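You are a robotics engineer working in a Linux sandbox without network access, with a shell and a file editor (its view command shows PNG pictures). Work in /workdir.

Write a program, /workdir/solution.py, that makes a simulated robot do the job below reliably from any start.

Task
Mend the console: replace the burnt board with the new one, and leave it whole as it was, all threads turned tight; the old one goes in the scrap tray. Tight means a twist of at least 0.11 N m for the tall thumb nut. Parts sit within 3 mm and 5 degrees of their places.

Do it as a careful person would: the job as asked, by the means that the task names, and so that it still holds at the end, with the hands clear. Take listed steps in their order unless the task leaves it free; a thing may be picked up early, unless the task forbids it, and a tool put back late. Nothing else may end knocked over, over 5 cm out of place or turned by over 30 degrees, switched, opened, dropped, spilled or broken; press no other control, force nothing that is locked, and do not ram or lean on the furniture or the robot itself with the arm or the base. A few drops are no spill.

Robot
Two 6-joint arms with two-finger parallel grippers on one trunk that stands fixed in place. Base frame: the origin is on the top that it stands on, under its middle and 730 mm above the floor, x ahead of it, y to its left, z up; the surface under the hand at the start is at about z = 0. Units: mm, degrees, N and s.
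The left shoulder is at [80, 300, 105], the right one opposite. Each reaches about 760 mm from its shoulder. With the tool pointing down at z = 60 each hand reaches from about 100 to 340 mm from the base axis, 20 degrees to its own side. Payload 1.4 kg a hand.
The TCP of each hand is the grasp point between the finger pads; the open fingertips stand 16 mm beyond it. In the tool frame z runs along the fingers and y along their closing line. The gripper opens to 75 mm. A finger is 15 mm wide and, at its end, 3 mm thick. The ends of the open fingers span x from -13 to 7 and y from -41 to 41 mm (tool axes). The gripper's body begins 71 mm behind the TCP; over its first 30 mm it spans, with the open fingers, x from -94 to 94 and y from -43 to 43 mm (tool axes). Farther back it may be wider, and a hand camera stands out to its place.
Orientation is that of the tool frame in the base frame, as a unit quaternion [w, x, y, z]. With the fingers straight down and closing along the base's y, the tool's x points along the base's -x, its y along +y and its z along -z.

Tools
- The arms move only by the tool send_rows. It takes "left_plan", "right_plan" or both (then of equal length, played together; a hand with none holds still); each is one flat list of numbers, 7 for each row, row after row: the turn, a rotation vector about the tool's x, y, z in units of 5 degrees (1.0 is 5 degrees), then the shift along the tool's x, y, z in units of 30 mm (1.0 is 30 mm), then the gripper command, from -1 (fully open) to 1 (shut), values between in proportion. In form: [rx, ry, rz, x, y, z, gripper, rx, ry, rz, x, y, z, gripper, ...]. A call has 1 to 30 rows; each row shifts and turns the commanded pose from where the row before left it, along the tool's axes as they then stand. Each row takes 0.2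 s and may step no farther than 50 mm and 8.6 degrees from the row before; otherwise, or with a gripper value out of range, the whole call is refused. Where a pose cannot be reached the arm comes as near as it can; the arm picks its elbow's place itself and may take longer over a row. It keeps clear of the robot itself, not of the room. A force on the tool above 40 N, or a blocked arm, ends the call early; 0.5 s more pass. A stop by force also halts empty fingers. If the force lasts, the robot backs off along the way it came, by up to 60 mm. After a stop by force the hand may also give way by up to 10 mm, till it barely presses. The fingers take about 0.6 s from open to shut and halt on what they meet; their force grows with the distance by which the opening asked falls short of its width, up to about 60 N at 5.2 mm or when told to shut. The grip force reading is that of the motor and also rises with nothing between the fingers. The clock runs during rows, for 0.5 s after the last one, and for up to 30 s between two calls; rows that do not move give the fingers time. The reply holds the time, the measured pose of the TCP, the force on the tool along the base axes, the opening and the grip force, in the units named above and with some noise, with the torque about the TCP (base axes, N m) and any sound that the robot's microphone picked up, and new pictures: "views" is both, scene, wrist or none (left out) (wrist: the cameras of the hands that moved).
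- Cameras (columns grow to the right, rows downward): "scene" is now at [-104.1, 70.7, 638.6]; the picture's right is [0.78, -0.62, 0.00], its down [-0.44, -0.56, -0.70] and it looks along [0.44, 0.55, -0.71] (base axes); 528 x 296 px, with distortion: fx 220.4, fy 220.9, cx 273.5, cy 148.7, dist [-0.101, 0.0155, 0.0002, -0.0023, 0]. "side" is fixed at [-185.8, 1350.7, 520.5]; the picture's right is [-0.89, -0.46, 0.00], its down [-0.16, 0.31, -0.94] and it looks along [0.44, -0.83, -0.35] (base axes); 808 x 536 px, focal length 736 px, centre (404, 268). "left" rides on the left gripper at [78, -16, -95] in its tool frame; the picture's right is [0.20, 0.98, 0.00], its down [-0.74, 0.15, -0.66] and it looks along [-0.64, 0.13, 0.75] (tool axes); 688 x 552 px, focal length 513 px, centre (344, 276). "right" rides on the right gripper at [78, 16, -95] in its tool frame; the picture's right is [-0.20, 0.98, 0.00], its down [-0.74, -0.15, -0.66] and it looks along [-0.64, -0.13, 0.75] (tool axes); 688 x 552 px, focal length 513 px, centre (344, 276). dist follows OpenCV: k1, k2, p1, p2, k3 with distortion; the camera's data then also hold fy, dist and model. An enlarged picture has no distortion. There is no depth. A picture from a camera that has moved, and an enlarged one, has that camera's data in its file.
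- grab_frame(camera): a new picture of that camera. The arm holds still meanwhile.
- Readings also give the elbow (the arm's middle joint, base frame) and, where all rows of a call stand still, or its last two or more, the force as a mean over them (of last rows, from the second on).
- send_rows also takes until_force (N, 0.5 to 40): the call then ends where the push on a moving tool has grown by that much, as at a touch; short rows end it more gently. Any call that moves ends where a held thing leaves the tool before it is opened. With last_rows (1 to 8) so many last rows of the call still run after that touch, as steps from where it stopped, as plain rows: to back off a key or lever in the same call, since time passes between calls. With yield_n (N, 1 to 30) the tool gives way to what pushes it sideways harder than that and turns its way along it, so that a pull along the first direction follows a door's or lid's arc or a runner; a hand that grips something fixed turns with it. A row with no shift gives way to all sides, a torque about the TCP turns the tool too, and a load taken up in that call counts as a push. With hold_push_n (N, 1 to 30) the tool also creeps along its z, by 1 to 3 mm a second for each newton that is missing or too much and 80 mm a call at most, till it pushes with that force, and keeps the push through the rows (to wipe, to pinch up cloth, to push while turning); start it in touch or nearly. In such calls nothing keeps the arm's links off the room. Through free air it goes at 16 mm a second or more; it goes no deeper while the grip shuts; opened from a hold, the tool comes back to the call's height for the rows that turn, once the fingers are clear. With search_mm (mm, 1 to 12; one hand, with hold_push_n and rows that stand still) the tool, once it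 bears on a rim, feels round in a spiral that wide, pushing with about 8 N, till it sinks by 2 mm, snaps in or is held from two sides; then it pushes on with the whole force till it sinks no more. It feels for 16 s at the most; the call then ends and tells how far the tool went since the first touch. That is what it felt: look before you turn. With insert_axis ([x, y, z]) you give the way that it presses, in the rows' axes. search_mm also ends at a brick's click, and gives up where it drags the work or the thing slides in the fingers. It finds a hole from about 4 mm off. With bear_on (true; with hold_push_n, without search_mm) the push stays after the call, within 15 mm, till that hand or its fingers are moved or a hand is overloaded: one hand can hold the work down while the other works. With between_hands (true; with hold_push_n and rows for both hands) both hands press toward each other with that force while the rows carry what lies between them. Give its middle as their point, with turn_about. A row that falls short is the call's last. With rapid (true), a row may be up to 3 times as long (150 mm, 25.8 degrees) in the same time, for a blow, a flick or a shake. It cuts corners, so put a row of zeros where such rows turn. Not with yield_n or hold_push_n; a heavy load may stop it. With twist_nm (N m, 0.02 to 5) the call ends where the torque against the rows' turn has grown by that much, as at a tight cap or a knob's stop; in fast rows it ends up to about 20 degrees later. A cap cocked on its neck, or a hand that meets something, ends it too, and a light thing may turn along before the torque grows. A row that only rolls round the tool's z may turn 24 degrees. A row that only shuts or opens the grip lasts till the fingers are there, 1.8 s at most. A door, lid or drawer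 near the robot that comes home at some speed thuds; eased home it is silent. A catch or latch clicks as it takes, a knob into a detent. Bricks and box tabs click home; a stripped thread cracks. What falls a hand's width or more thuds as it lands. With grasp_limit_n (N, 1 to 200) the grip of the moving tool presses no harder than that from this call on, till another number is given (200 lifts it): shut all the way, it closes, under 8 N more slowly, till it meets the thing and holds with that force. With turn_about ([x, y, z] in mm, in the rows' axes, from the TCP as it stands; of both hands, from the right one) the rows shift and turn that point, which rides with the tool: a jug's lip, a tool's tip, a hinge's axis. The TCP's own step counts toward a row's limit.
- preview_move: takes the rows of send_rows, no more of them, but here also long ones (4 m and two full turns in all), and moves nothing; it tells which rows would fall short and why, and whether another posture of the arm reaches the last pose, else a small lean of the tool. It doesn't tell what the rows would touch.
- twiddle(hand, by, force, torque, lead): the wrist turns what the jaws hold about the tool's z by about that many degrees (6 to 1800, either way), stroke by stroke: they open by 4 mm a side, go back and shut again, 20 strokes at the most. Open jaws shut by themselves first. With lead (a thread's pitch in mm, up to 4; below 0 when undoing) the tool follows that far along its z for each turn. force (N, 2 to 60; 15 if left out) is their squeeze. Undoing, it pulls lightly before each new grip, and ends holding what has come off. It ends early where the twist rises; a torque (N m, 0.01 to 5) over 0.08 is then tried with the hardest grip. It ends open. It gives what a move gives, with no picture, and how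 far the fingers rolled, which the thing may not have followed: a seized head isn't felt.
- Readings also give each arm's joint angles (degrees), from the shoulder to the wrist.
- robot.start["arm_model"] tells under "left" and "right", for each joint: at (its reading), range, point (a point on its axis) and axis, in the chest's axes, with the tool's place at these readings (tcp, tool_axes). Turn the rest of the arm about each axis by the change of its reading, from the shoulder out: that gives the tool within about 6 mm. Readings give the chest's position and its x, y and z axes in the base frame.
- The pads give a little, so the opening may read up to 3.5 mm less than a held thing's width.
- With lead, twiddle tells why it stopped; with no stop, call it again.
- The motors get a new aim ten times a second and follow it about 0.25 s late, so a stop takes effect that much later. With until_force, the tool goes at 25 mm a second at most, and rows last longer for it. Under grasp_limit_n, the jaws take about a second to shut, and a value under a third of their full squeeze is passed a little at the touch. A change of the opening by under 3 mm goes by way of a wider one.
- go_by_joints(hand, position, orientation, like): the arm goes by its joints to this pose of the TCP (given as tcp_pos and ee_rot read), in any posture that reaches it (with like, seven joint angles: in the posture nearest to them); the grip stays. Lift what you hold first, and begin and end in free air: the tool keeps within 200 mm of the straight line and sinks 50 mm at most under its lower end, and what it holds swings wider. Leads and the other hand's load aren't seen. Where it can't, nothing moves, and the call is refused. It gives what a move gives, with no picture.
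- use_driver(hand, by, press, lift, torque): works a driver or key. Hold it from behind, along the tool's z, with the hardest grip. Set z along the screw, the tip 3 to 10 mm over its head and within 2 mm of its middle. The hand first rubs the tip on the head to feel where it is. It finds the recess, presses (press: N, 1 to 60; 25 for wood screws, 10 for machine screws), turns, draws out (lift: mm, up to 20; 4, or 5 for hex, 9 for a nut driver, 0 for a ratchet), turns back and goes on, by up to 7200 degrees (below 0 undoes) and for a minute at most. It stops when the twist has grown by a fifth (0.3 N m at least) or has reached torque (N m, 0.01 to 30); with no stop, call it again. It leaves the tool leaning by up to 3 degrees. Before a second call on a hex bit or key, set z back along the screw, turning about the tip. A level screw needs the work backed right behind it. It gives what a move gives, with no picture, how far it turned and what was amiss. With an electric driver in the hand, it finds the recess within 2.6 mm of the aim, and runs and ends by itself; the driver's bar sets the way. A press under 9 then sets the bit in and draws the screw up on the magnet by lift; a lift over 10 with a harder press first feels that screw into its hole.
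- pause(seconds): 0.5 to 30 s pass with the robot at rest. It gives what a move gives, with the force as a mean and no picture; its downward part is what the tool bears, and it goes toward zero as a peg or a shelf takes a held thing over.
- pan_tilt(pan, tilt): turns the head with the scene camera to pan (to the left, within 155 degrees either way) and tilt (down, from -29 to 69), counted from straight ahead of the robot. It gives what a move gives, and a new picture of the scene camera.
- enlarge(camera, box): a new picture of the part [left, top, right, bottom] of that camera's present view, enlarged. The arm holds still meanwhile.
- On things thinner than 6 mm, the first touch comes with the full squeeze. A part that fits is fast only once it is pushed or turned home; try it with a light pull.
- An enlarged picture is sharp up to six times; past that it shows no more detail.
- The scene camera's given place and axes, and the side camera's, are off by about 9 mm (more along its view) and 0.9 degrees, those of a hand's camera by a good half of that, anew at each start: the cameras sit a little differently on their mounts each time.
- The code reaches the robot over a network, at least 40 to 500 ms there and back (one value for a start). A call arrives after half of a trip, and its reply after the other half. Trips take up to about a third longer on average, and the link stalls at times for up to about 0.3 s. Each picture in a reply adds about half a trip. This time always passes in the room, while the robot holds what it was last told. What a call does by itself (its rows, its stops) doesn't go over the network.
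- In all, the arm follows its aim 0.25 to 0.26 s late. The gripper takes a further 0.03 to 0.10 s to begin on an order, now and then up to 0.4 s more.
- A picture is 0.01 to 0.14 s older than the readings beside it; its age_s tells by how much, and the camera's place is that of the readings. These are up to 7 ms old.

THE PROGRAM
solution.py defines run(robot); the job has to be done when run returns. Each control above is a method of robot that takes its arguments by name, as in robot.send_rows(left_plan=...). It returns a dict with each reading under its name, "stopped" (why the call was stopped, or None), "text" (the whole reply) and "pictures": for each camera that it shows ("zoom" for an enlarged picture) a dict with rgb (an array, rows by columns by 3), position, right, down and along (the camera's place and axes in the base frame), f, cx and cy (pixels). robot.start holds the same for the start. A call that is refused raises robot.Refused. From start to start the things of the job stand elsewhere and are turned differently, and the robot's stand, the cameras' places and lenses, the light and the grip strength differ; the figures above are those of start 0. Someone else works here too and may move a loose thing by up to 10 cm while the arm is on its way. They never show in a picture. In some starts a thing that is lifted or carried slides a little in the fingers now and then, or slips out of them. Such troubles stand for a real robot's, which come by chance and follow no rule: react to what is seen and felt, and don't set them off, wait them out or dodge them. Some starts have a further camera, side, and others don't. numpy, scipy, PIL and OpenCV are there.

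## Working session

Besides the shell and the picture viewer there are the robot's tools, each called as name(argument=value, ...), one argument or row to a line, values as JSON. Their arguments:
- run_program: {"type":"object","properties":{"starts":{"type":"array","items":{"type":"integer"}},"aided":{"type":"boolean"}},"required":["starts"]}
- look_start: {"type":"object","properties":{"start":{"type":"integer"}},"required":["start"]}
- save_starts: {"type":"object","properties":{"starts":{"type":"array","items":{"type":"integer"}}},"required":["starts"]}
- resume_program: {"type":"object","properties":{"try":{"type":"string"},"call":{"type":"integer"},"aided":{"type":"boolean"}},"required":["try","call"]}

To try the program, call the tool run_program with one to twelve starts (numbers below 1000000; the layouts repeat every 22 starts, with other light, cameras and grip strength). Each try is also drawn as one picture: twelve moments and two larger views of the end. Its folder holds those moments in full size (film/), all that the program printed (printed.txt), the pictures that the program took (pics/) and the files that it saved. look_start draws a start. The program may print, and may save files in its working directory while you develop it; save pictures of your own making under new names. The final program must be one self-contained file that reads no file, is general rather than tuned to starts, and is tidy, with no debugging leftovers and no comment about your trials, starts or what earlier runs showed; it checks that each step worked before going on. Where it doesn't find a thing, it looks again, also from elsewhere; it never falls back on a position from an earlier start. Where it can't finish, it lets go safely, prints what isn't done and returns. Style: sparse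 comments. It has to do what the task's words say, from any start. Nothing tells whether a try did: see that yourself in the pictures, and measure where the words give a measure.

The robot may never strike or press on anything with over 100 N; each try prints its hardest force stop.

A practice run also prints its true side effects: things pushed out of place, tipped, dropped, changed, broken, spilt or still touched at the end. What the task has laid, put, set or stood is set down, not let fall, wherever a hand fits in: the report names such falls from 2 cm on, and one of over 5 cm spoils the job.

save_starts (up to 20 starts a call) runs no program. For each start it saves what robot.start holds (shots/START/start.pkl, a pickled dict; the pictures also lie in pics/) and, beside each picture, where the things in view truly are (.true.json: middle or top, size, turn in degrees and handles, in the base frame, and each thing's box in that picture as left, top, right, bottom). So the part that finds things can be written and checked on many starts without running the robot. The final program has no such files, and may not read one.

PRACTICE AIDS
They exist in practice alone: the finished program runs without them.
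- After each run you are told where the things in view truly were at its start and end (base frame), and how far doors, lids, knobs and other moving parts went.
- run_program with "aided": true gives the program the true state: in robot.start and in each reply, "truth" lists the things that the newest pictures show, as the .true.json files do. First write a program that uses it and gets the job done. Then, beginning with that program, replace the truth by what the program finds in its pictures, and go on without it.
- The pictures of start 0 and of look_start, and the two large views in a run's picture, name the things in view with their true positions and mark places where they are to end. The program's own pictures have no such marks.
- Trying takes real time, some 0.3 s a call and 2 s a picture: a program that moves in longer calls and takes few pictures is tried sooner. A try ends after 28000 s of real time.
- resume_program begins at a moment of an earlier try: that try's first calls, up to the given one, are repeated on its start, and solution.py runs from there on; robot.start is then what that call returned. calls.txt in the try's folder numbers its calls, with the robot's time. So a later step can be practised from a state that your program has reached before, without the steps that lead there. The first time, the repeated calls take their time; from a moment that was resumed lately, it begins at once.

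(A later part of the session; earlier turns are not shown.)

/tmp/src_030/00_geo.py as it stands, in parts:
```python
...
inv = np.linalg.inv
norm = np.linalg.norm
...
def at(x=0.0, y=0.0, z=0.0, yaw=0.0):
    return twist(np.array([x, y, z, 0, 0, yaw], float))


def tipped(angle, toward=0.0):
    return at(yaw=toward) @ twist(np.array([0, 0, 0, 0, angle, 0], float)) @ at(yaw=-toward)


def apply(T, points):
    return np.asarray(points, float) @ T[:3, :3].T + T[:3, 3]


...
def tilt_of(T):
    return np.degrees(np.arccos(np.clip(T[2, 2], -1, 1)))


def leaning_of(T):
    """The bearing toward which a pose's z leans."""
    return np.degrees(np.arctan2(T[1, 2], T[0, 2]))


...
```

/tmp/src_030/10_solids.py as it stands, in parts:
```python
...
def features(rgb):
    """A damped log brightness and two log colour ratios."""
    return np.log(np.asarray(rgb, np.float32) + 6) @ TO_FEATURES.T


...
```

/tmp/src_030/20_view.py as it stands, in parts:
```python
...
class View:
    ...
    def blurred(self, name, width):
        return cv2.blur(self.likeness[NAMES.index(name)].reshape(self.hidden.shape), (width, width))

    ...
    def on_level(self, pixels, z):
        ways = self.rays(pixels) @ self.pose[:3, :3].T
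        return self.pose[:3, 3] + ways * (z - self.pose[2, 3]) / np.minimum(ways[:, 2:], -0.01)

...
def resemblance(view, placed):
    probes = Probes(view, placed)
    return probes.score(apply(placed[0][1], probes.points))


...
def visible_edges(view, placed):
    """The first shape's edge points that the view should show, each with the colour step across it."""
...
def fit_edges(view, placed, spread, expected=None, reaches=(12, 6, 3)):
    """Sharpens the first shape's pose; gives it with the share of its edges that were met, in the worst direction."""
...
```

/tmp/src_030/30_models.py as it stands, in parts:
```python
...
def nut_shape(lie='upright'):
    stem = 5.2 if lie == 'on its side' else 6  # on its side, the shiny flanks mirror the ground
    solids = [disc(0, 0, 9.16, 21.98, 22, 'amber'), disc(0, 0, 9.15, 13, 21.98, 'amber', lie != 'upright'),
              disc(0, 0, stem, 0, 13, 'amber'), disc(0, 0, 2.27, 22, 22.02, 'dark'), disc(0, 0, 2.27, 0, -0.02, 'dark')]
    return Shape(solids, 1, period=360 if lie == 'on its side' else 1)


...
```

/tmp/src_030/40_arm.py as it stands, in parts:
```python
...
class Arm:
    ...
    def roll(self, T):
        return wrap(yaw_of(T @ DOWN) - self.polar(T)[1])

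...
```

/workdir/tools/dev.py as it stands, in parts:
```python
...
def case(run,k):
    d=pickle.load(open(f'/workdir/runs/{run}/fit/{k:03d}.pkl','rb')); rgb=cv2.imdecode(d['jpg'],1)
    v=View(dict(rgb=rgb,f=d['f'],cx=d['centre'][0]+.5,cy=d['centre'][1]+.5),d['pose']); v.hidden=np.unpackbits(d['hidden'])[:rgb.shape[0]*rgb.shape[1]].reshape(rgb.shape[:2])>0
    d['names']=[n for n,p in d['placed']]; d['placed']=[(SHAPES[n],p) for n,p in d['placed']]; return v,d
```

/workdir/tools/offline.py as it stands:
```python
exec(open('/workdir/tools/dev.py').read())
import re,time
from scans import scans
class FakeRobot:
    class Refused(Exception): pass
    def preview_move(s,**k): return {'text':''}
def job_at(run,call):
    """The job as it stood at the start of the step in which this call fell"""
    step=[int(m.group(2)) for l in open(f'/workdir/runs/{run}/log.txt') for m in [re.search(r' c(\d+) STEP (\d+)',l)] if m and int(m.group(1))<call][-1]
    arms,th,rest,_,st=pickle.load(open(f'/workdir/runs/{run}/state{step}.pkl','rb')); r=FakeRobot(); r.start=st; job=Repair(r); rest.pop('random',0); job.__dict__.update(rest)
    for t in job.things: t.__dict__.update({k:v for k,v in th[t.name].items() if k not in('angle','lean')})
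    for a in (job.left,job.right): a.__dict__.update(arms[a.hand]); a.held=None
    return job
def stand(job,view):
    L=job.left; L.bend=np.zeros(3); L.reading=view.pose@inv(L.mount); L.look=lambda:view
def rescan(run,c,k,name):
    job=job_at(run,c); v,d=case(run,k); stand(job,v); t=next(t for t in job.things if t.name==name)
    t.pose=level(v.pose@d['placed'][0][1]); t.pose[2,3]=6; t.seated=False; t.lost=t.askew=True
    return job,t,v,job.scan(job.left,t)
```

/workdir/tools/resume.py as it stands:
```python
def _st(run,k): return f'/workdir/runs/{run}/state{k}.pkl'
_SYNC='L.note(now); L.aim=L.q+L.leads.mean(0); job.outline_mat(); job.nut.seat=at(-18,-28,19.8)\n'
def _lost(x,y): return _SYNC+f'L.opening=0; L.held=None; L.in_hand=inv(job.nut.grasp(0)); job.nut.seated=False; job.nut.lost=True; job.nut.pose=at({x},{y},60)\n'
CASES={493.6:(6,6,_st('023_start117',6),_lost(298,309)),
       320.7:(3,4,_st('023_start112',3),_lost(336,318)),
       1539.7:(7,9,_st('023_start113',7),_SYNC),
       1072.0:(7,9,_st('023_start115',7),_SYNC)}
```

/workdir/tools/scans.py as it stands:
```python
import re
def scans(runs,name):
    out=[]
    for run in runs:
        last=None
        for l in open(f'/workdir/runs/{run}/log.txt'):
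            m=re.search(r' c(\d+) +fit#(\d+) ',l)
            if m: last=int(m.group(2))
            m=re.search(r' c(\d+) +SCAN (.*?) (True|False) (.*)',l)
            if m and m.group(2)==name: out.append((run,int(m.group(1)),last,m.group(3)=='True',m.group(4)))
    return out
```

```bash
cd /workdir && cat > /tmp/t17.py <<'E'
exec(open('/workdir/tools/offline.py').read())
from multiprocessing import Pool
def holes(view,count=5):
    light=cv2.GaussianBlur(view.features[...,0],(0,0),1.2)
    ways=np.radians(np.arange(0,360,45))
    rim=np.min([np.roll(light,(round(9*np.sin(w)),round(9*np.cos(w))),(0,1)) for w in ways],0)
    strength=(rim-light)*(view.blurred('amber',21)>0.35)*~view.hidden
    peaks=np.argwhere((strength>0.08)&(strength==cv2.dilate(strength,np.ones((15,15)))))
    return peaks[np.argsort(-strength[tuple(peaks.T)])][:count,::-1].astype(float),strength
def leaning(view):
    shape=nut_shape('on its head'); out=[]
    px,st=holes(view)
    for p,place in zip(px,view.on_level(px,30)):
        eye=(view.pose[:3,3]-place)/norm(view.pose[:3,3]-place); opts=[]
        for tilt in range(15,180,20):
            for way in np.arange(0,360,22/np.sin(np.radians(tilt))):
                turn=tipped(tilt,way); facing=turn[:3,2]@eye
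                if abs(facing)>0.4:
                    pose=inv(view.pose)@at(*place)@turn@at(z=-22*(facing>0))
                    opts.append((resemblance(view,[(shape,pose)]),pose))
        for r,pose in sorted(opts,key=itemgetter(0),reverse=True)[:14]:
            q,share=fit_edges(view,[(shape,pose)],np.array([8,8,8,12,12,.1]),reaches=(6,4,3))
            n=len(visible_edges(view,[(shape,q)])[0])
            out.append((share,resemblance(view,[(shape,q)]),n,q,st[int(p[1]),int(p[0])]))
    return sorted(out,key=itemgetter(0),reverse=True)
def one(a):
    run,c,k,ok,txt=a; v,d=case(run,k); t=time.time(); o=leaning(v)
    return a,o[:30],time.time()-t
if __name__=='__main__':
    S=[]
    for run,lo,hi in (('030_start190',185,340),('030_start183',169,365),('029_start178',171,175),('029_start181',168,215),('029_start171',786,790),('029_start171',939,965),('029_start175',172,184),('030_start186',260,268),('030_start191',263,273)):
        S+=[s for s in scans([run],'thumb nut') if lo<=s[1]<=hi]
    print(len(S))
    R=Pool(2).map(one,S); pickle.dump(R,open('/tmp/lean.pkl','wb'))
    for (run,c,k,ok,txt),o,t in R:
        v,d=case(run,k)
        print(run[-3:],c,ok,txt[:32],f'{t:.1f}s',*[f'| {s:.2f} r{r:.2f} n{n} h{h:.2f} t{tilt_of(v.pose@q):.0f} d{leaning_of(v.pose@q):.0f} {apply(v.pose@q,[0,0,11]).round()}' for s,r,n,q,h in o[:2]])
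E
export OMP_NUM_THREADS=1; time python3 /tmp/t17.py
```

```text
68
190 185 False tilt 0 dir 0 [333.  303.5  17. ] 1.8s | 0.79 r0.73 n80 h0.64 t46 d177 [354. 283.  27.] | 0.74 r0.75 n98 h0.64 t44 d154 [351. 280.  30.]
190 187 False tilt 0 dir 0 [333.  303.5  17. ] 1.8s | 0.56 r0.83 n165 h0.81 t45 d160 [353. 284.  31.] | 0.35 r0.57 n221 h0.22 t98 d163 [242. 278.  22.]
190 189 False tilt 0 dir 0 [333.  303.5  17. ] 1.7s | 0.72 r0.76 n116 h0.63 t40 d152 [352. 279.  23.] | 0.70 r0.75 n122 h0.63 t44 d147 [352. 278.  24.]
190 228 False tilt 0 dir 0 [529.3 -66.2  17. ] 1.6s | 0.38 r0.48 n147 h0.25 t59 d-173 [435. -13.  24.] | 0.35 r0.62 n244 h0.25 t103 d6 [431. -11.  30.]
190 230 False tilt 0 dir 0 [529.3 -66.2  17. ] 1.8s | 0.48 r0.53 n120 h0.28 t150 d-170 [236. 250.  20.] | 0.45 r0.53 n158 h0.13 t97 d-70 [250. 232.  30.]
190 232 False tilt 0 dir 0 [529.3 -66.2  17. ] 2.2s | 0.40 r0.55 n237 h0.24 t121 d-7 [444. -12.  23.] | 0.35 r0.55 n251 h0.20 t154 d3 [467. -77.  20.]
190 271 False tilt 0 dir 0 [529.4 -66.3  17. ] 2.1s | 0.38 r0.59 n245 h0.22 t101 d8 [432. -11.  29.] | 0.35 r0.45 n243 h0.47 t72 d-58 [511. -99.  31.]
190 273 False tilt 0 dir 0 [529.4 -66.3  17. ] 2.0s | 0.43 r0.51 n76 h0.19 t135 d97 [236. 238.  24.] | 0.42 r0.53 n102 h0.17 t26 d-106 [242. 238.  20.]
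190 275 False tilt 0 dir 0 [529.4 -66.3  17. ] 2.0s | 0.43 r0.48 n145 h0.26 t31 d74 [499. -97.  20.] | 0.33 r0.50 n227 h0.26 t130 d-97 [501. -97.  21.]
190 308 False tilt 0 dir 0 [333.  303.5  17. ] 2.0s | 0.47 r0.49 n88 h0.13 t30 d146 [348. 277.  29.] | 0.40 r0.60 n147 h0.13 t49 d-123 [354. 289.  23.]
190 310 False tilt 0 dir 0 [333.  303.5  17. ] 2.0s | 0.62 r0.74 n132 h0.69 t26 d177 [352. 281.  27.] | 0.61 r0.73 n76 h0.69 t17 d-138 [351. 288.  17.]
190 312 False tilt 0 dir 0 [333.  303.5  17. ] 1.9s | 0.66 r0.74 n128 h1.10 t29 d165 [352. 277.  24.] | 0.58 r0.68 n60 h1.10 t34 d116 [351. 270.  19.]
190 320 False tilt 0 dir 0 [360.9 283.4  17. ] 0.6s | 0.81 r0.81 n66 h0.67 t31 d-170 [349. 280.  30.] | 0.76 r0.83 n72 h0.67 t31 d168 [349. 278.  30.]
190 322 False tilt 0 dir 0 [360.9 283.4  17. ] 1.6s | 0.65 r0.78 n143 h0.71 t27 d176 [351. 280.  28.] | 0.63 r0.77 n140 h0.71 t27 d177 [351. 280.  27.]
190 324 False tilt 0 dir 0 [360.9 283.4  17. ] 1.7s | 0.64 r0.77 n133 h1.07 t28 d169 [350. 279.  27.] | 0.62 r0.79 n129 h1.07 t28 d168 [350. 278.  26.]
190 332 False tilt 0 dir 0 [360.4 283.1  17. ] 0.7s | 0.85 r0.84 n74 h0.62 t30 d167 [349. 278.  29.] | 0.79 r0.80 n69 h0.62 t31 d-177 [349. 279.  29.]
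190 334 False tilt 0 dir 0 [360.4 283.1  17. ] 2.0s | 0.66 r0.81 n142 h0.74 t28 d-176 [351. 282.  24.] | 0.58 r0.79 n141 h0.74 t27 d177 [351. 280.  28.]
190 336 True tilt 80 dir -33 [265.3 272.3  14 1.9s | 0.66 r0.80 n129 h1.01 t27 d166 [350. 277.  26.] | 0.66 r0.80 n144 h1.01 t26 d172 [350. 280.  29.]
183 169 False tilt 0 dir 0 [298.5 279.2  17. ] 2.2s | 0.46 r0.64 n165 h0.17 t55 d79 [310. 247.  26.] | 0.44 r0.64 n159 h0.17 t28 d71 [311. 250.  22.]
183 171 False tilt 0 dir 0 [298.5 279.2  17. ] 2.1s | 0.43 r0.61 n157 h0.22 t45 d102 [315. 277.  21.] | 0.38 r0.59 n195 h0.25 t149 d103 [311. 248.  22.]
183 173 False tilt 0 dir 0 [298.5 279.2  17. ] 2.2s | 0.67 r0.68 n122 h0.63 t60 d128 [315. 244.  30.] | 0.65 r0.69 n131 h0.63 t57 d78 [307. 244.  29.]
183 212 False tilt 0 dir 0 [199.8 102.8  17. ] 2.1s | 0.36 r0.53 n232 h0.32 t122 d2 [303. -68.  23.] | 0.35 r0.66 n162 h0.37 t83 d-177 [274. -65.  26.]
183 214 False tilt 0 dir 0 [199.8 102.8  17. ] 0.4s | 0.38 r0.43 n89 h0.32 t117 d-143 [286. 231.  35.] | 0.31 r0.34 n81 h0.32 t101 d-138 [285. 230.  30.]
183 216 False tilt 0 dir 0 [199.8 102.8  17. ] 2.0s | 0.43 r0.50 n151 h0.26 t33 d-165 [299. -72.  19.] | 0.40 r0.57 n64 h0.18 t74 d105 [284. -54.  27.]
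183 255 False tilt 0 dir 0 [520.7 285.8  17. ] 0.0s
183 257 False tilt 0 dir 0 [520.7 285.8  17. ] 3.2s | 0.40 r0.70 n235 h0.17 t138 d176 [314. 278.  22.] | 0.38 r0.61 n223 h0.14 t110 d142 [305. 252.  28.]
183 259 False tilt 0 dir 0 [520.7 285.8  17. ] 2.0s | 0.73 r0.76 n123 h0.54 t58 d79 [306. 246.  34.] | 0.64 r0.72 n94 h0.54 t53 d62 [301. 242.  27.]
183 306 True tilt 81 dir 39 [359.6 419.5  18. 2.3s | 0.76 r0.70 n147 h0.61 t50 d-85 [351. 419.  27.] | 0.76 r0.67 n150 h0.61 t50 d-86 [352. 419.  26.]
183 338 False tilt 81 dir 39 [359.6 419.5  18. 2.3s | 0.61 r0.62 n149 h0.66 t51 d-85 [353. 421.  25.] | 0.60 r0.59 n157 h0.66 t49 d-85 [354. 421.  24.]
183 340 False tilt 81 dir 39 [359.6 419.5  18. 1.8s | 0.75 r0.75 n71 h0.67 t33 d-90 [355. 420.  22.] | 0.70 r0.69 n107 h0.67 t16 d-30 [353. 414.  23.]
183 342 True tilt 80 dir -79 [356.9 419.8  17 1.4s | 0.39 r0.48 n88 h0.28 t36 d158 [319. 261.  19.] | 0.38 r0.68 n228 h0.20 t151 d48 [340. 400.  25.]
183 355 False tilt 80 dir -79 [356.9 419.8  17 2.1s | 0.69 r0.61 n155 h0.63 t51 d-86 [355. 424.  25.] | 0.53 r0.59 n151 h0.63 t50 d-85 [355. 424.  25.]
183 357 False tilt 80 dir -79 [356.9 419.8  17 1.5s | 0.59 r0.65 n129 h0.72 t14 d16 [356. 415.  20.] | 0.59 r0.71 n104 h0.72 t15 d-25 [356. 416.  22.]
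183 359 True tilt 81 dir -4 [346.3 436.2  18. 1.4s | 0.44 r0.68 n200 h0.20 t153 d-17 [347. 394.  17.] | 0.43 r0.51 n198 h0.17 t115 d-137 [312. 238.  22.]
183 363 False tilt 81 dir -4 [346.3 436.2  18. 1.8s | 0.51 r0.63 n161 h0.52 t52 d-86 [352. 424.  26.] | 0.50 r0.61 n155 h0.52 t49 d-86 [353. 424.  25.]
183 365 False tilt 81 dir -4 [346.3 436.2  18. 1.7s | 0.58 r0.69 n142 h0.72 t54 d-85 [357. 423.  27.] | 0.58 r0.65 n102 h0.72 t41 d-87 [357. 423.  23.]
178 171 False tilt 0 dir 0 [356.5 279.7  17. ] 1.5s | 0.32 r0.66 n226 h0.31 t166 d-100 [382. 241.  22.] | 0.31 r0.65 n158 h0.31 t15 d-49 [382. 244.  21.]
178 173 False tilt 0 dir 0 [356.5 279.7  17. ] 1.4s | 0.37 r0.67 n176 h0.23 t34 d122 [372. 268.  20.] | 0.36 r0.62 n142 h0.26 t19 d76 [349. 232.  18.]
178 175 False tilt 0 dir 0 [356.5 279.7  17. ] 1.8s | 0.43 r0.53 n128 h0.14 t61 d109 [343. 233.  24.] | 0.42 r0.56 n171 h0.22 t95 d113 [378. 256.  34.]
181 168 False tilt 0 dir 0 [264.1 337.3  17. ] 1.4s | 0.70 r0.67 n121 h0.11 t34 d-89 [303. 294.  23.] | 0.57 r0.67 n134 h0.11 t40 d-79 [302. 295.  22.]
181 170 False tilt 0 dir 0 [264.1 337.3  17. ] 2.6s | 0.78 r0.72 n117 h0.64 t39 d-79 [299. 296.  27.] | 0.73 r0.69 n116 h0.64 t39 d-79 [299. 296.  27.]
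181 172 False tilt 0 dir 0 [264.1 337.3  17. ] 2.5s | 0.41 r0.59 n166 h0.15 t148 d-39 [305. 282.  22.] | 0.38 r0.67 n151 h0.19 t29 d43 [322. 276.  21.]
181 179 True tilt 79 dir -58 [301.2 291.8  20 1.5s | 0.62 r0.76 n152 h0.55 t39 d-79 [299. 292.  27.] | 0.61 r0.75 n152 h0.55 t39 d-80 [299. 292.  27.]
181 184 False tilt 79 dir -58 [301.2 291.8  20 1.3s | 0.68 r0.74 n155 h0.56 t37 d-82 [301. 293.  22.] | 0.63 r0.74 n157 h0.56 t38 d-82 [300. 293.  24.]
181 186 False tilt 79 dir -58 [301.2 291.8  20 1.4s | 0.72 r0.70 n68 h0.67 t19 d-107 [303. 290.  24.] | 0.64 r0.71 n78 h0.67 t28 d-127 [305. 289.  28.]
181 188 False tilt 79 dir -58 [301.2 291.8  20 1.4s | 0.45 r0.57 n83 h0.15 t64 d44 [344. -46.  28.] | 0.42 r0.49 n123 h0.15 t107 d-114 [347. -48.  27.]
181 198 False tilt 0 dir -0 [339.2 327.3  17.  1.5s | 0.71 r0.70 n138 h0.52 t39 d-80 [299. 291.  28.] | 0.69 r0.69 n140 h0.52 t39 d-80 [299. 291.  28.]
181 200 False tilt 0 dir -0 [339.2 327.3  17.  1.3s | 0.64 r0.75 n76 h0.71 t15 d-85 [301. 291.  22.] | 0.62 r0.81 n98 h0.71 t35 d-79 [301. 293.  25.]
181 202 False tilt 0 dir -0 [339.2 327.3  17.  1.4s | 0.37 r0.64 n153 h0.24 t14 d-139 [333. 279.  18.] | 0.37 r0.57 n127 h0.30 t57 d124 [302. 291.  24.]
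181 212 True tilt 79 dir -59 [301.8 291.5  20 1.5s | 0.73 r0.73 n147 h0.52 t40 d-79 [298. 293.  28.] | 0.71 r0.74 n148 h0.52 t40 d-79 [298. 293.  28.]
171 786 False tilt 0 dir -0 [368.7 251.1  17.  1.7s | 0.67 r0.66 n148 h1.02 t42 d-86 [327. 286.  27.] | 0.66 r0.67 n147 h1.02 t41 d-85 [327. 286.  27.]
171 788 False tilt 0 dir -0 [368.7 251.1  17.  1.8s | 0.83 r0.68 n60 h0.88 t35 d-89 [330. 280.  27.] | 0.80 r0.71 n74 h0.88 t44 d-92 [331. 280.  30.]
171 790 False tilt 0 dir -0 [368.7 251.1  17.  1.6s | 0.61 r0.72 n163 h0.70 t41 d-83 [327. 284.  24.] | 0.38 r0.64 n158 h0.20 t36 d-164 [354. 273.  20.]
171 939 False tilt 0 dir -0 [332.1 283.2  17.  1.3s | 0.70 r0.67 n159 h0.73 t42 d-84 [328. 285.  25.] | 0.66 r0.69 n160 h0.73 t40 d-86 [329. 285.  23.]
171 941 False tilt 0 dir -0 [332.1 283.2  17.  1.5s | 0.64 r0.66 n112 h0.79 t44 d-77 [328. 280.  29.] | 0.63 r0.66 n78 h0.79 t33 d-75 [329. 280.  26.]
171 943 True tilt 82 dir -82 [328.3 286.6  14 1.4s | 0.72 r0.62 n176 h0.36 t41 d-84 [328. 284.  23.] | 0.36 r0.70 n215 h0.22 t168 d-37 [357. 264.  16.]
171 961 False tilt 82 dir -82 [328.3 286.6  14 1.4s | 0.63 r0.65 n159 h0.64 t39 d-87 [330. 282.  21.] | 0.59 r0.64 n162 h0.64 t41 d-86 [329. 283.  23.]
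171 963 True tilt 0 dir 170 [328.4 270.2  30. 1.3s | 0.78 r0.66 n75 h0.77 t34 d-92 [329. 279.  26.] | 0.73 r0.65 n67 h0.77 t16 d-105 [330. 276.  23.]
175 172 False tilt 0 dir 0 [343.4 358.3  17. ] 1.4s | 0.37 r0.73 n165 h0.16 t77 d-115 [391. 353.  29.] | 0.35 r0.63 n232 h0.16 t116 d75 [394. 354.  22.]
175 174 False tilt 0 dir 0 [343.4 358.3  17. ] 1.3s | 0.35 r0.64 n156 h0.30 t50 d-37 [366. 328.  25.] | 0.32 r0.67 n148 h0.15 t54 d-88 [402. 320.  18.]
175 176 True tilt 79 dir -151 [372.3 326.1  2 1.2s | 0.45 r0.59 n159 h0.40 t73 d66 [424. 151.  30.] | 0.41 r0.55 n147 h0.40 t77 d71 [424. 151.  31.]
175 181 False tilt 79 dir -151 [372.3 326.1  2 2.2s | 0.39 r0.75 n169 h0.15 t77 d-111 [394. 357.  26.] | 0.36 r0.65 n185 h0.15 t99 d-129 [396. 358.  29.]
175 183 True tilt 81 dir -137 [369.1 336.3  1 2.3s | 0.38 r0.64 n160 h0.23 t64 d-40 [368. 328.  26.] | 0.35 r0.60 n192 h0.32 t139 d89 [404. 318.  20.]
186 260 True tilt 180 dir 40 [241.5 287.8  25 1.4s | 0.75 r0.74 n199 h0.56 t180 d88 [242. 288.  25.] | 0.72 r0.76 n206 h0.56 t180 d86 [242. 288.  25.]
186 267 True tilt 180 dir 105 [242.1 289.4  2 1.5s | 0.61 r0.75 n210 h0.61 t179 d90 [242. 289.  25.] | 0.61 r0.79 n218 h0.61 t179 d129 [242. 289.  24.]
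191 263 False tilt 0 dir 0 [382.6 291.7  17. ] 1.3s | 0.45 r0.59 n246 h0.22 t161 d-128 [430. 281.  21.] | 0.38 r0.65 n161 h0.22 t31 d68 [433. 280.  21.]
191 265 True tilt 81 dir 173 [429.5 281.3  21 1.3s | 0.39 r0.60 n163 h0.23 t33 d148 [399. 332.  23.] | 0.36 r0.65 n172 h0.30 t157 d97 [413. 317.  19.]
191 272 True tilt 80 dir 166 [433.2 277.5  20 1.3s | 0.35 r0.71 n143 h0.31 t6 d83 [410. 314.  19.] | 0.35 r0.58 n165 h0.10 t74 d-84 [401. 330.  25.]
real	1m8.871s
user	2m2.847s
sys	0m0.571s
```

```bash
cd /workdir && wc -l src/*.py && cat tools/build.sh && diff -r src /tmp/src_030 && echo same
```

```text
   70 src/00_geo.py
  113 src/10_solids.py
  295 src/20_view.py
   74 src/30_models.py
  268 src/40_arm.py
  390 src/50_bench.py
  288 src/55_hands.py
  292 src/60_job.py
 1790 total
#!/bin/bash
# build.sh final | dev [first last]   (resumed runs pick their state from tools/resume.py by time)
cd /workdir; cat src/*.py > solution.py
if [ "$1" != final ]; then cat tools/hooks.py tools/resume.py >> solution.py; echo "FIRST,LAST,STATE,PATCH=${2:-0},${3:-99},'',''" >> solution.py; fi
python3 -m py_compile solution.py
same
```

```bash
cd /workdir && cat src/50_bench.py
```

```text
# The work place

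MAT_TOP = 6.0
CELLS = np.arange(-60, 561, 5.0), np.arange(-340, 801, 5.0)


def on_bench(place):
    return 0 < place[0] < 540 and -300 < place[1] < 740


def sides_of(points):
    return ConvexHull(points[:, :2]).equations


def outside(sides, points):
    """How far points are outside a convex outline, seen from above."""
    return (np.asarray(points)[..., :2] @ sides[:, :2].T + sides[:, 2]).max(-1)


class Thing:
    """waist: where the pads go; width, squeeze: of the grip; seat: its place in the base; entry: how far above that it meets its guides."""
    # The ways in which it may come to lie: tilt, toward where, and how far above the mat
    lies = [(0, 0, 0), (0, 0, 30)] + [(tilt, way, 8) for tilt, step in ((25, 60), (50, 45), (85, 45), (150, 60), (180, 360))
                                      for way in range(0, 360, step)]

    def __init__(self, name, shape, waist=None, width=0, squeeze=200, seat=(), entry=0, seated=False):
        self.name, self.shape, self.waist, self.width, self.squeeze = name, shape, waist, width, squeeze
        self.seat, self.entry, self.seated, self.round = at(*seat), entry, seated, shape.period == 1
        self.pose = self.spot = None
        self.lost = self.askew = self.confirmed = False
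        low, high = shape.corners.min(0), shape.corners.max(0)
        self.bulk = lattice(*(np.linspace(a, b, int((b - a) / 25) + 2) for a, b in zip(low, high)))
        self.radius, self.height = norm(shape.corners[:, :2], axis=1).max(), high[2]
        self.slack = 0 if waist is None else self.height - waist[2] + 6  # how far it can slide before it leaves the fingers
        self.berth = max(14, self.slack + 3) + 0.1 * self.radius

    @property
    def flips(self):
        return (0, 180) if not self.round else (0,) if self.seated else range(0, 360, 30)

    @property
    def middle(self):
        return apply(self.pose, self.shape.middle)

    @property
    def play(self):
        """How much wider than it the fingers open."""
        return 20 if self.seated or self.height > 30 else 13

    def looks(self, pose):
        return self.shape

    def resting(self, turn):
        """The thing so turned, lying on the origin."""
        return at(*-apply(turn, self.shape.middle)[:2], -apply(turn, self.shape.corners)[:, 2].min()) @ turn

    def grasp(self, flip):
        return at(*self.waist, flip) @ at(z=10) @ DOWN

    def covers(self, points, margin, pose=None):
        return outside(sides_of(apply(self.pose if pose is None else pose, self.bulk)), points) < margin


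class Nut(Thing):
    """The shiny thumb nut, which looks different in each way that it can lie."""
    lies = [(0, 0, 0), (0, 0, 30), (180, 0, 0), (180, 0, 30), (80, 0, 0), (80, 0, 12)]

    def looks(self, pose):
        return nut_shape('upright' if tilt_of(pose) < 30 else 'on its side' if tilt_of(pose) < 150 else 'on its head')


class Bench:
    """Knows where the things are, and finds them again."""

    def __init__(self, robot):
        self.robot, self.head = robot, np.array(robot.start['pictures']['scene']['position'])
        self.left, self.right = Arm(robot, 'left'), Arm(robot, 'right')
        self.base = Thing('console', base_shape(), seated=True)
        self.shell = Thing('top shell', shell_shape(), (0, 24, 28.5), 31.5, 200, (0, 0, 24), 4.8, True)
        self.cartridge = Thing('cartridge', cartridge_shape(), (0, 0, 57), 13.5, 40, (0, 24, 12), 46, True)
        self.nut = Nut('thumb nut', nut_shape(), (0, 0, 15.3), 18.2, 30, (-18, -28, 19.8), 2.8, True)
        self.old = Thing('burnt board', board_shape(True), (-16, -4, 10.5), 19.5, 40, (-38, -28, 14), 8.6, True)
        self.new = Thing('new board', board_shape(False), (-16, -4, 10.5), 19.5, 40, (-38, -28, 14), 8.6)
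        self.tray = Thing('scrap tray', tray_shape())
        self.things = [self.base, self.shell, self.cartridge, self.nut, self.old, self.new, self.tray]
        self.head_error, self.mat, self.random = np.eye(4), None, np.random.default_rng(0)
        self.grounds = {name: np.zeros([len(c) for c in CELLS], bool) for name in ('mat', 'wood')}

    def others(self, thing):
        return [other for other in self.things if other is not thing and other.pose is not None]

    def move(self, thing, pose):
        thing.pose = pose
        for part in self.things:
            if thing.seated and part.seated:
                part.pose = pose @ inv(thing.seat) @ part.seat

    def seat_of(self, thing):
        return self.base.pose @ thing.seat

    def placed(self, view, thing, pose):
        """The thing, and what is joined to it, as seen from a camera."""
        shape, pose = thing.looks(pose), inv(view.pose) @ pose
        inside = (self.nut, self.old, self.new) if self.shell.seated else ()
        mates = [t for t in self.things if thing.seated and t.seated and t is not thing and t not in inside]
        return [(shape, pose)] + [(t.shape, pose @ inv(thing.seat) @ t.seat) for t in mates]

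    def landmark(self, thing):
        if not thing.seated:
            return thing
        return self.shell if self.shell.seated else self.base

    def headroom(self, points, thing, margin):
        """How far each set of points is above the mat and above all things near it but one."""
        floor = np.full(points.shape[:-1], MAT_TOP)
        for other in self.others(thing):
            floor = np.maximum(floor, other.covers(points, margin) * apply(other.pose, other.bulk)[:, 2].max())
        return (points[..., 2] - floor).min(-1)

    def clearance(self, T, thing, width):
        """How far the fingers, opened for this width, are from the mat and from all things but the one they are to hold."""
        fingers = finger_shape(round(width) + thing.play)
        points = apply(T, np.r_[fingers.points[::4], fingers.corners])
        return min(points[:, 2].min() - MAT_TOP,
                   *((apply(inv(other.pose), points) @ solid.planes[:, :3].T + solid.planes[:, 3]).max(1).min()
                     for other in self.others(thing) if other.covers(T[:3, 3], 80) for solid in other.shape.solids), 20)

    def fits(self, arm, thing, T, lift=25, spare=0):
        """Whether the hand can get to a pose; where it leans, it needs free mat beside it."""
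        tilt, body = tilt_of(T @ DOWN), apply(T, GRIPPER_BODY)
        if tilt > 45 or tilt > 20 and (outside(self.mat, body).max() > 30 - spare or self.headroom(body, thing, 12 + spare) < 9):
            return False
        return arm.reaches(T, lift)

    def travel(self, arm, goal):
        """Swings across to a pose: high if the hand is empty, and with a load no higher than it has to."""
        if norm(gap_between(arm.tool, goal)[[0, 1, 3, 4, 5]]) < 25:
            return arm.go(goal, step=12)
        end, step, outline = arm.posture(goal), 16 if arm.held else 28, arm.outline()
        length = norm(np.diff([arm.fk(q)[:2, 3] for q in np.linspace(arm.q, end, 9)], axis=0), axis=1).sum()
        swing = end - arm.q
        count = int(max(length / step, abs(swing[5] - swing[0]) / 6, norm(gap_between(arm.tool, goal)[3:]) / 8)) + 2
        way = np.array([arm.bent(arm.fk(q)) for q in np.linspace(arm.q, end, count)])
        heights = way[:, 2, 3] - self.headroom(np.array([apply(T, outline) for T in way]), arm.held, 18)
        heights += arm.held.berth if arm.held else 20
        heights[2:-2] = np.maximum(heights[2:-2], 0 if arm.held else 115)
        apart = abs(np.arange(count) - np.arange(count)[:, None])
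        heights = (heights - np.maximum(apart - 1, 0) * step).max(1)
        way[:, 2, 3] = np.max([heights, way[0, 2, 3] - apart[0] * step, way[-1, 2, 3] - apart[-1] * step], 0)
        arm.go(*way, goal, step=1.5 * step)

    def rest(self, arm):
        if arm.mount is not None:
            self.travel(arm, arm.around(280, 60 if arm is self.left else 0, 155))

    def glance(self, x, y, share=0.48):
        """An enlarged view of the scene camera round a point, which also tells where the bench is bare."""
        dx, dy, dz = np.array([x, y, 0]) - self.head
        pan, tilt = np.degrees(np.arctan2(dy, dx)), min(np.degrees(np.arctan2(-dz, np.hypot(dx, dy))), 68)
        whole = self.robot.pan_tilt(pan=float(pan), tilt=float(tilt))['pictures']['scene']
        self.head, size = np.array(whole['position']), np.array(whole['rgb'].shape[1::-1])
        box = np.r_[size * (1 - share) / 2, size * (1 + share) / 2].astype(int).tolist()
        picture = self.robot.enlarge(camera='scene', box=box)['pictures']['zoom']
        view = View(picture, self.head_error @ camera_pose(picture))
        number, shown = view.place(view.project(apply(inv(view.pose), lattice(*CELLS, [3.0]))))
        for name, seen in self.grounds.items():
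            seen |= (shown & (view.blurred(name, 3).ravel()[number] > 0.5)).reshape(seen.shape)
        return view

    def spot_in(self, view, thing):
        """The likeliest pose of a thing in a view of the scene camera, and its score."""
        z, yaw = MAT_TOP + thing.seated * thing.seat[2, 3], 0 if thing.pose is None else yaw_of(thing.pose)
        placed = self.placed(view, thing, at(*view.on_level(view.centre[None], z)[0], yaw))
        for pose, score in locate_colours(view, placed, np.array([8, 8, 0.1, 0.1, 0.1, 8]), min(400, 2.3e5 / view.f)):
            if self.vacant((view.pose @ pose)[:3, 3], thing):
                return level(view.pose @ pose), score
        return None, 0

    def vacant(self, place, thing):
        rivals = [other for other in self.others(thing) if other.height < 20 or not (thing.lost or thing.askew)]
        return on_bench(place) and (thing.seated or not any(other.covers(place, 15 * (other.height < 20)) for other in rivals))

    def patches(self, view, thing):
        """Places on the bench that have the colours of a small thing."""
        width = int(thing.radius * view.f / 750)
        strength = sum(view.blurred(NAMES[colour], width) for colour in {s.colour for s in thing.shape.solids[:2]})
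        peaks = np.argwhere((strength > 0.15) & (strength == cv2.dilate(strength, np.ones((4 * width,) * 2))))
        peaks = peaks[np.argsort(-strength[tuple(peaks.T)])]
        return [place for place in view.on_level(peaks[:, ::-1], MAT_TOP + thing.height / 2) if self.vacant(place, thing)][:3]

    def search(self, things, points):
        """Looks from the head, with the left arm swung to one side or another, until each thing is seen well."""
        best = {thing: (None, 0.5) for thing in things}

        def weigh(view, thing):
            best[thing] = max(best[thing], self.spot_in(view, thing), key=itemgetter(1))

        self.rest(self.right)
        for radius, bearing in ((350, 105), (370, -10), (230, 60), (350, -70)):
            self.travel(self.left, self.left.around(radius, bearing, 135))
            for view in [self.glance(*point) for point in points]:
                for thing in things:
                    if thing.radius > 50:
                        weigh(view, thing)
                        continue
                    for place in self.patches(view, thing):
                        if best[thing][1] < 0.67:
                            weigh(self.glance(*place[:2], 0.17), thing)
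            if all(score > 0.67 for _, score in best.values()):
                break
        for thing, (pose, _) in best.items():
            if pose is None:
                raise Trouble(f'the {thing.name} is nowhere to be seen')
            self.move(thing, pose)

    def fit(self, arm, thing, view, guess, reach, tries=None):
        """A thing's pose in a camera, with the share of its edges that were met; one board doesn't pass for the other."""
        placed, twin = self.placed(view, thing, guess), {self.old: self.new, self.new: self.old}.get(thing)
        if placed[0][0] is nut_shape('on its side'):
            return self.fit_toppled(view, placed, reach)
        tilt = 0.2 if thing is self.nut else 9 if thing.lost else 5 if thing.askew else arm.bend_doubt
        pose, share = locate(view, placed, np.array([8, 8, 4 + 4 * thing.askew, tilt, tilt, max(tilt, 5)]), reach, tries=tries)
        if pose is None or (tilt_of(view.pose @ pose) > 3 + 3 * tilt and not thing.askew):
            return None, 0
        if twin and tilt_of(view.pose @ pose) < 70 and resemblance(view, [(twin.shape, pose)]) > resemblance(view, [(thing.shape, pose)]):
            return None, 0
        return pose, share

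    def fit_toppled(self, view, placed, reach):
        """On its side the nut has no sharp edges, so it is told by its colour and its glint."""
        found = [(score + np.clip(0.45 * glint(view, placed[0][0], pose) - 0.04, 0, 0.13), pose)
                 for pose, score in locate_colours(view, placed, np.array([4, 5, 5, 8, 1.5, 0.1]), reach)]
        score, pose = max(found, key=itemgetter(0))
        return (self.rested(view, self.nut, pose), score - 0.25) if score > 0.86 else (None, 0)

    def rested(self, view, thing, pose):
        """A pose in a camera, moved along the line of sight to where the thing lies on what is under it."""
        poses = [at(*share * apply(pose, thing.shape.middle)) @ pose for share in np.arange(-0.2, 0.2, 0.005)]
        points = np.array([apply(view.pose @ pose, thing.shape.wire[::23]) for pose in poses])
        rays = points.reshape(-1, 3) - 1e4 * UP
        rays /= norm(rays, axis=1)[:, None]
        depth = cast(rays, [(other.shape, at(z=-1e4) @ other.pose) for other in self.others(thing) if other is not self.tray])[0]
        floor = np.maximum(1e4 + depth * rays[:, 2], MAT_TOP).reshape(len(poses), -1)
        return poses[np.argmax(points[..., 2].min(1) <= np.median(floor, 1))]

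    def see(self, arm, thing, view=None, reach=0):
        """Fits a thing in a view of the hand; tells how far it was from where it was expected, or None."""
        view = view or arm.look()
        if arm.held:
            self.see_held(arm, view)
            view.hide(arm.held.shape, inv(arm.mount) @ arm.in_hand)
        if thing is self.tray:
            view.hide(self.cartridge.shape, inv(view.pose) @ self.cartridge.pose, 12)
            pose, share = locate_tray(view, thing.pose), 0
        else:
            pose, share = self.fit(arm, thing, view, thing.pose, reach)
        if pose is None:
            return None
        if share > 0.7 and thing is not self.nut and not thing.askew:
            arm.level_by(view.pose @ pose)
            arm.bend_doubt = 0.8
        before, middle, pose = thing.pose, thing.middle, arm.tool @ arm.mount @ pose
        self.move(thing, pose if thing.askew else level(pose))
        return norm([*(thing.middle - middle)[:2], gap_between(before, thing.pose)[5] * min(thing.radius / 35, 1)])

    def see_held(self, arm, view):
        """Sees how the held thing sits between the fingers, where it may have slid; tells whether it shows there."""
        thing, best = arm.held, 0
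        if thing.askew:
            return False
        grasp = thing.grasp(180 * (arm.in_hand[1, 1] < 0))
        flat = inv(grasp @ twist(untwist(inv(arm.in_hand @ grasp)) * [1, 0, 1, 0, 1, 0]))
        for slide, swing, odds in ((0, 1, 0.15), (0.4, 1, 0.05), (0.8, 1, 0.05), (-0.2, 1, 0.05), (0, 6, 0), (0.5, 10, 0)):
            guess = inv(arm.mount) @ at(z=slide * thing.slack) @ flat
            swing = 0.3 if thing is self.nut else swing
            spread = np.array([0.7 + 0.4 * swing, 0.6, max(0.3 * thing.slack, 3) if slide else 2, min(swing, 1), swing, 1])
            pose, share = locate(view, [(thing.shape, guess)], spread, least=0.5 if thing is self.nut else 0.42)
            if pose is not None and share + odds > best:
                arm.in_hand, best = arm.mount @ pose, share + odds
            if best > 0.8:
                break
        return best > 0

    def scan(self, arm, thing):
        """Looks over the whole view for a loose thing, however it lies and whatever it lies on; tells whether it is there."""
        view, best, support = arm.look(), None, 0
        before, middle, askew, thing.askew = thing.pose, thing.middle, thing.askew, True
        for tilt, way, height in thing.lies:
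            guess = at(*thing.middle[:2], MAT_TOP + height, yaw_of(thing.pose)) @ thing.resting(tipped(tilt, way))
            pose, share = self.fit(arm, thing, view, guess, 150, 7)
            if share > 0.57 and (thing.radius > 50 or view.shows(view.project(apply(pose, thing.shape.middle)))):
                met = (share - 0.4) * len(visible_edges(view, self.placed(view, thing, view.pose @ pose))[0])
                if met > support and not (best is not None and thing is self.nut and tilt % 180):
                    best, support = view.pose @ pose, met
                if share > 0.72 and tilt_of(view.pose @ pose) < 90:
                    break
        thing.askew = askew or (best is not None and tilt_of(best) > 8)
        if best is None:
            return False
        thing.pose = best
        for other in (self.base, self.shell, self.tray):
            if thing.radius < 50 and other.pose is not None and other.covers(thing.middle, 45):
                self.see(arm, self.landmark(other), view)
        if self.see(arm, thing, view) is None:
            thing.pose = before
            return False
        thing.confirmed = norm((thing.middle - middle)[:2]) < 10
        return True

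    def lookout(self, arm, thing, roll):
        radius, bearing = arm.polar(arm.around(*arm.polar(thing.pose), 0, roll) @ at(30))
        return arm.around(np.clip(radius, 180, 350), np.clip(bearing, -110, 110), 135, roll)

    def hunt(self, arm, thing):
        """Looks for a thing from higher up and from several sides, and then with the head."""
        arm.opening, last_pose = 0 if arm.held else 75, thing.pose
        for tries in range(3):
            if tries:
                self.search([thing], [last_pose[:2, 3]])
                if arm is self.right:
                    self.rest(self.left)
            for roll in (0, 80, -80):
                self.travel(arm, self.lookout(arm, thing, roll))
                loose = not thing.seated and thing is not self.tray
                if self.scan(arm, thing) if loose else self.see(arm, thing, reach=150) is not None:
                    return
            self.move(thing, last_pose)
        raise Trouble(f'the hand does not find the {thing.name}')

    def sighted(self, arm, thing, pose):
        """Goes to a pose; tells whether the thing is where it was expected, and if not, finds it.
        A place that has been confirmed from above counts even if the thing doesn't show from here."""
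        mark = self.landmark(thing)
        self.travel(arm, pose)
        moved = self.see(arm, mark, reach=120)
        if moved is None and not mark.confirmed:
            self.hunt(arm, mark)
            return False
        return (moved or 0) < 12

    def find(self, arm, thing, pose):
        """Brings the hand to pose(), which depends on where the thing is."""
        if not any(self.sighted(arm, thing, pose()) for _ in range(5)):
            raise Trouble(f'the hand does not get near the {thing.name}')

    def misfit(self, arm, thing, sunk=0.0):
        """How far a part is off its seat, measured against the console in one picture; None if it doesn't show there."""
        view, seated, thing.seated = arm.look(), thing.seated, True
        if thing is not self.shell:
            self.see(arm, self.landmark(self.base), view)
            view.pose = arm.tool @ arm.mount
        tilt = 0.3 if thing is self.nut else 3
        seat = raised(self.seat_of(thing), -sunk)
        placed = [(thing.shape, inv(view.pose) @ seat), *self.placed(view, thing, self.seat_of(thing))[1:]]
        pose, _ = locate(view, placed, np.array([3, 3, 3, tilt, tilt, 3]))
        thing.seated = seated
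        return None if pose is None else untwist(inv(seat) @ view.pose @ pose)

    def outline_mat(self):
        _, labels, stats, _ = cv2.connectedComponentsWithStats(cv2.erode(np.uint8(self.grounds['mat']), np.ones((3, 3))))
        if stats[1:, 4].max(initial=0) < 1000:
            raise Trouble('the mat is nowhere to be seen')
        self.mat = sides_of(lattice(*CELLS)[labels.ravel() == 1 + stats[1:, 4].argmax()])

    def free_spot(self, thing, near, suits):
        """A bare place with room round it, for which suits(pose) holds; small things stay on the mat."""
        cells = lattice(*CELLS, [0.0])
        mat = np.uint8(outside(self.mat, cells) < 1).reshape(self.grounds['mat'].shape)
        bare = cv2.morphologyEx(mat | self.grounds['wood'], cv2.MORPH_CLOSE, np.ones((7, 7))) if thing is self.shell else mat.copy()
        for other in self.others(thing):
            for pose in (other.pose, other.spot):
                if pose is not None:
                    margin = 25 if self.cartridge in (thing, other) else 15 if other is self.new else 5
                    bare[other.covers(cells, margin, pose).reshape(bare.shape)] = 0
        room = 5 * distance_transform_edt(np.pad(bare, 1))[1:-1, 1:-1]
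        spots, options = cells[(cells % 15 == 0).all(1) & (room.ravel() > 0)], []
        # The backs of the fingers need a wide berth from the tall cartridge, which topples at a touch
        crowding = sum(np.maximum(150 - norm((spots - other.middle)[:, :2], axis=1), 0)
                       for other in self.others(thing) if self.cartridge in (thing, other))
        for yaw in yaw_of(near) + np.arange(0, 360, 20):
            index = ((spots[:, None] + apply(at(yaw=yaw), thing.bulk[thing.bulk[:, 2] < 1]) - cells[0]) / 5).round().astype(int)
            index = tuple(index[..., k].clip(0, room.shape[k] - 1) for k in (0, 1))
            margin = room[index].min(1)
            score = np.minimum(margin, 35) - 0.1 * norm(spots[:, :2] - near[:2, 3], axis=1) - 8 * (mat[index].min(1) == 0)
            score -= 0.03 * abs(wrap(yaw - yaw_of(near))) + 0.6 * crowding
            options += [(s, (*p[:2], MAT_TOP, yaw)) for s, p, m in zip(score, spots, margin) if m > 12]
        spots = (at(*spot) for _, spot in sorted(options, reverse=True))
        return next((spot for spot in spots if self.left.polar(spot)[0] > 200 and suits(spot)), None)
```

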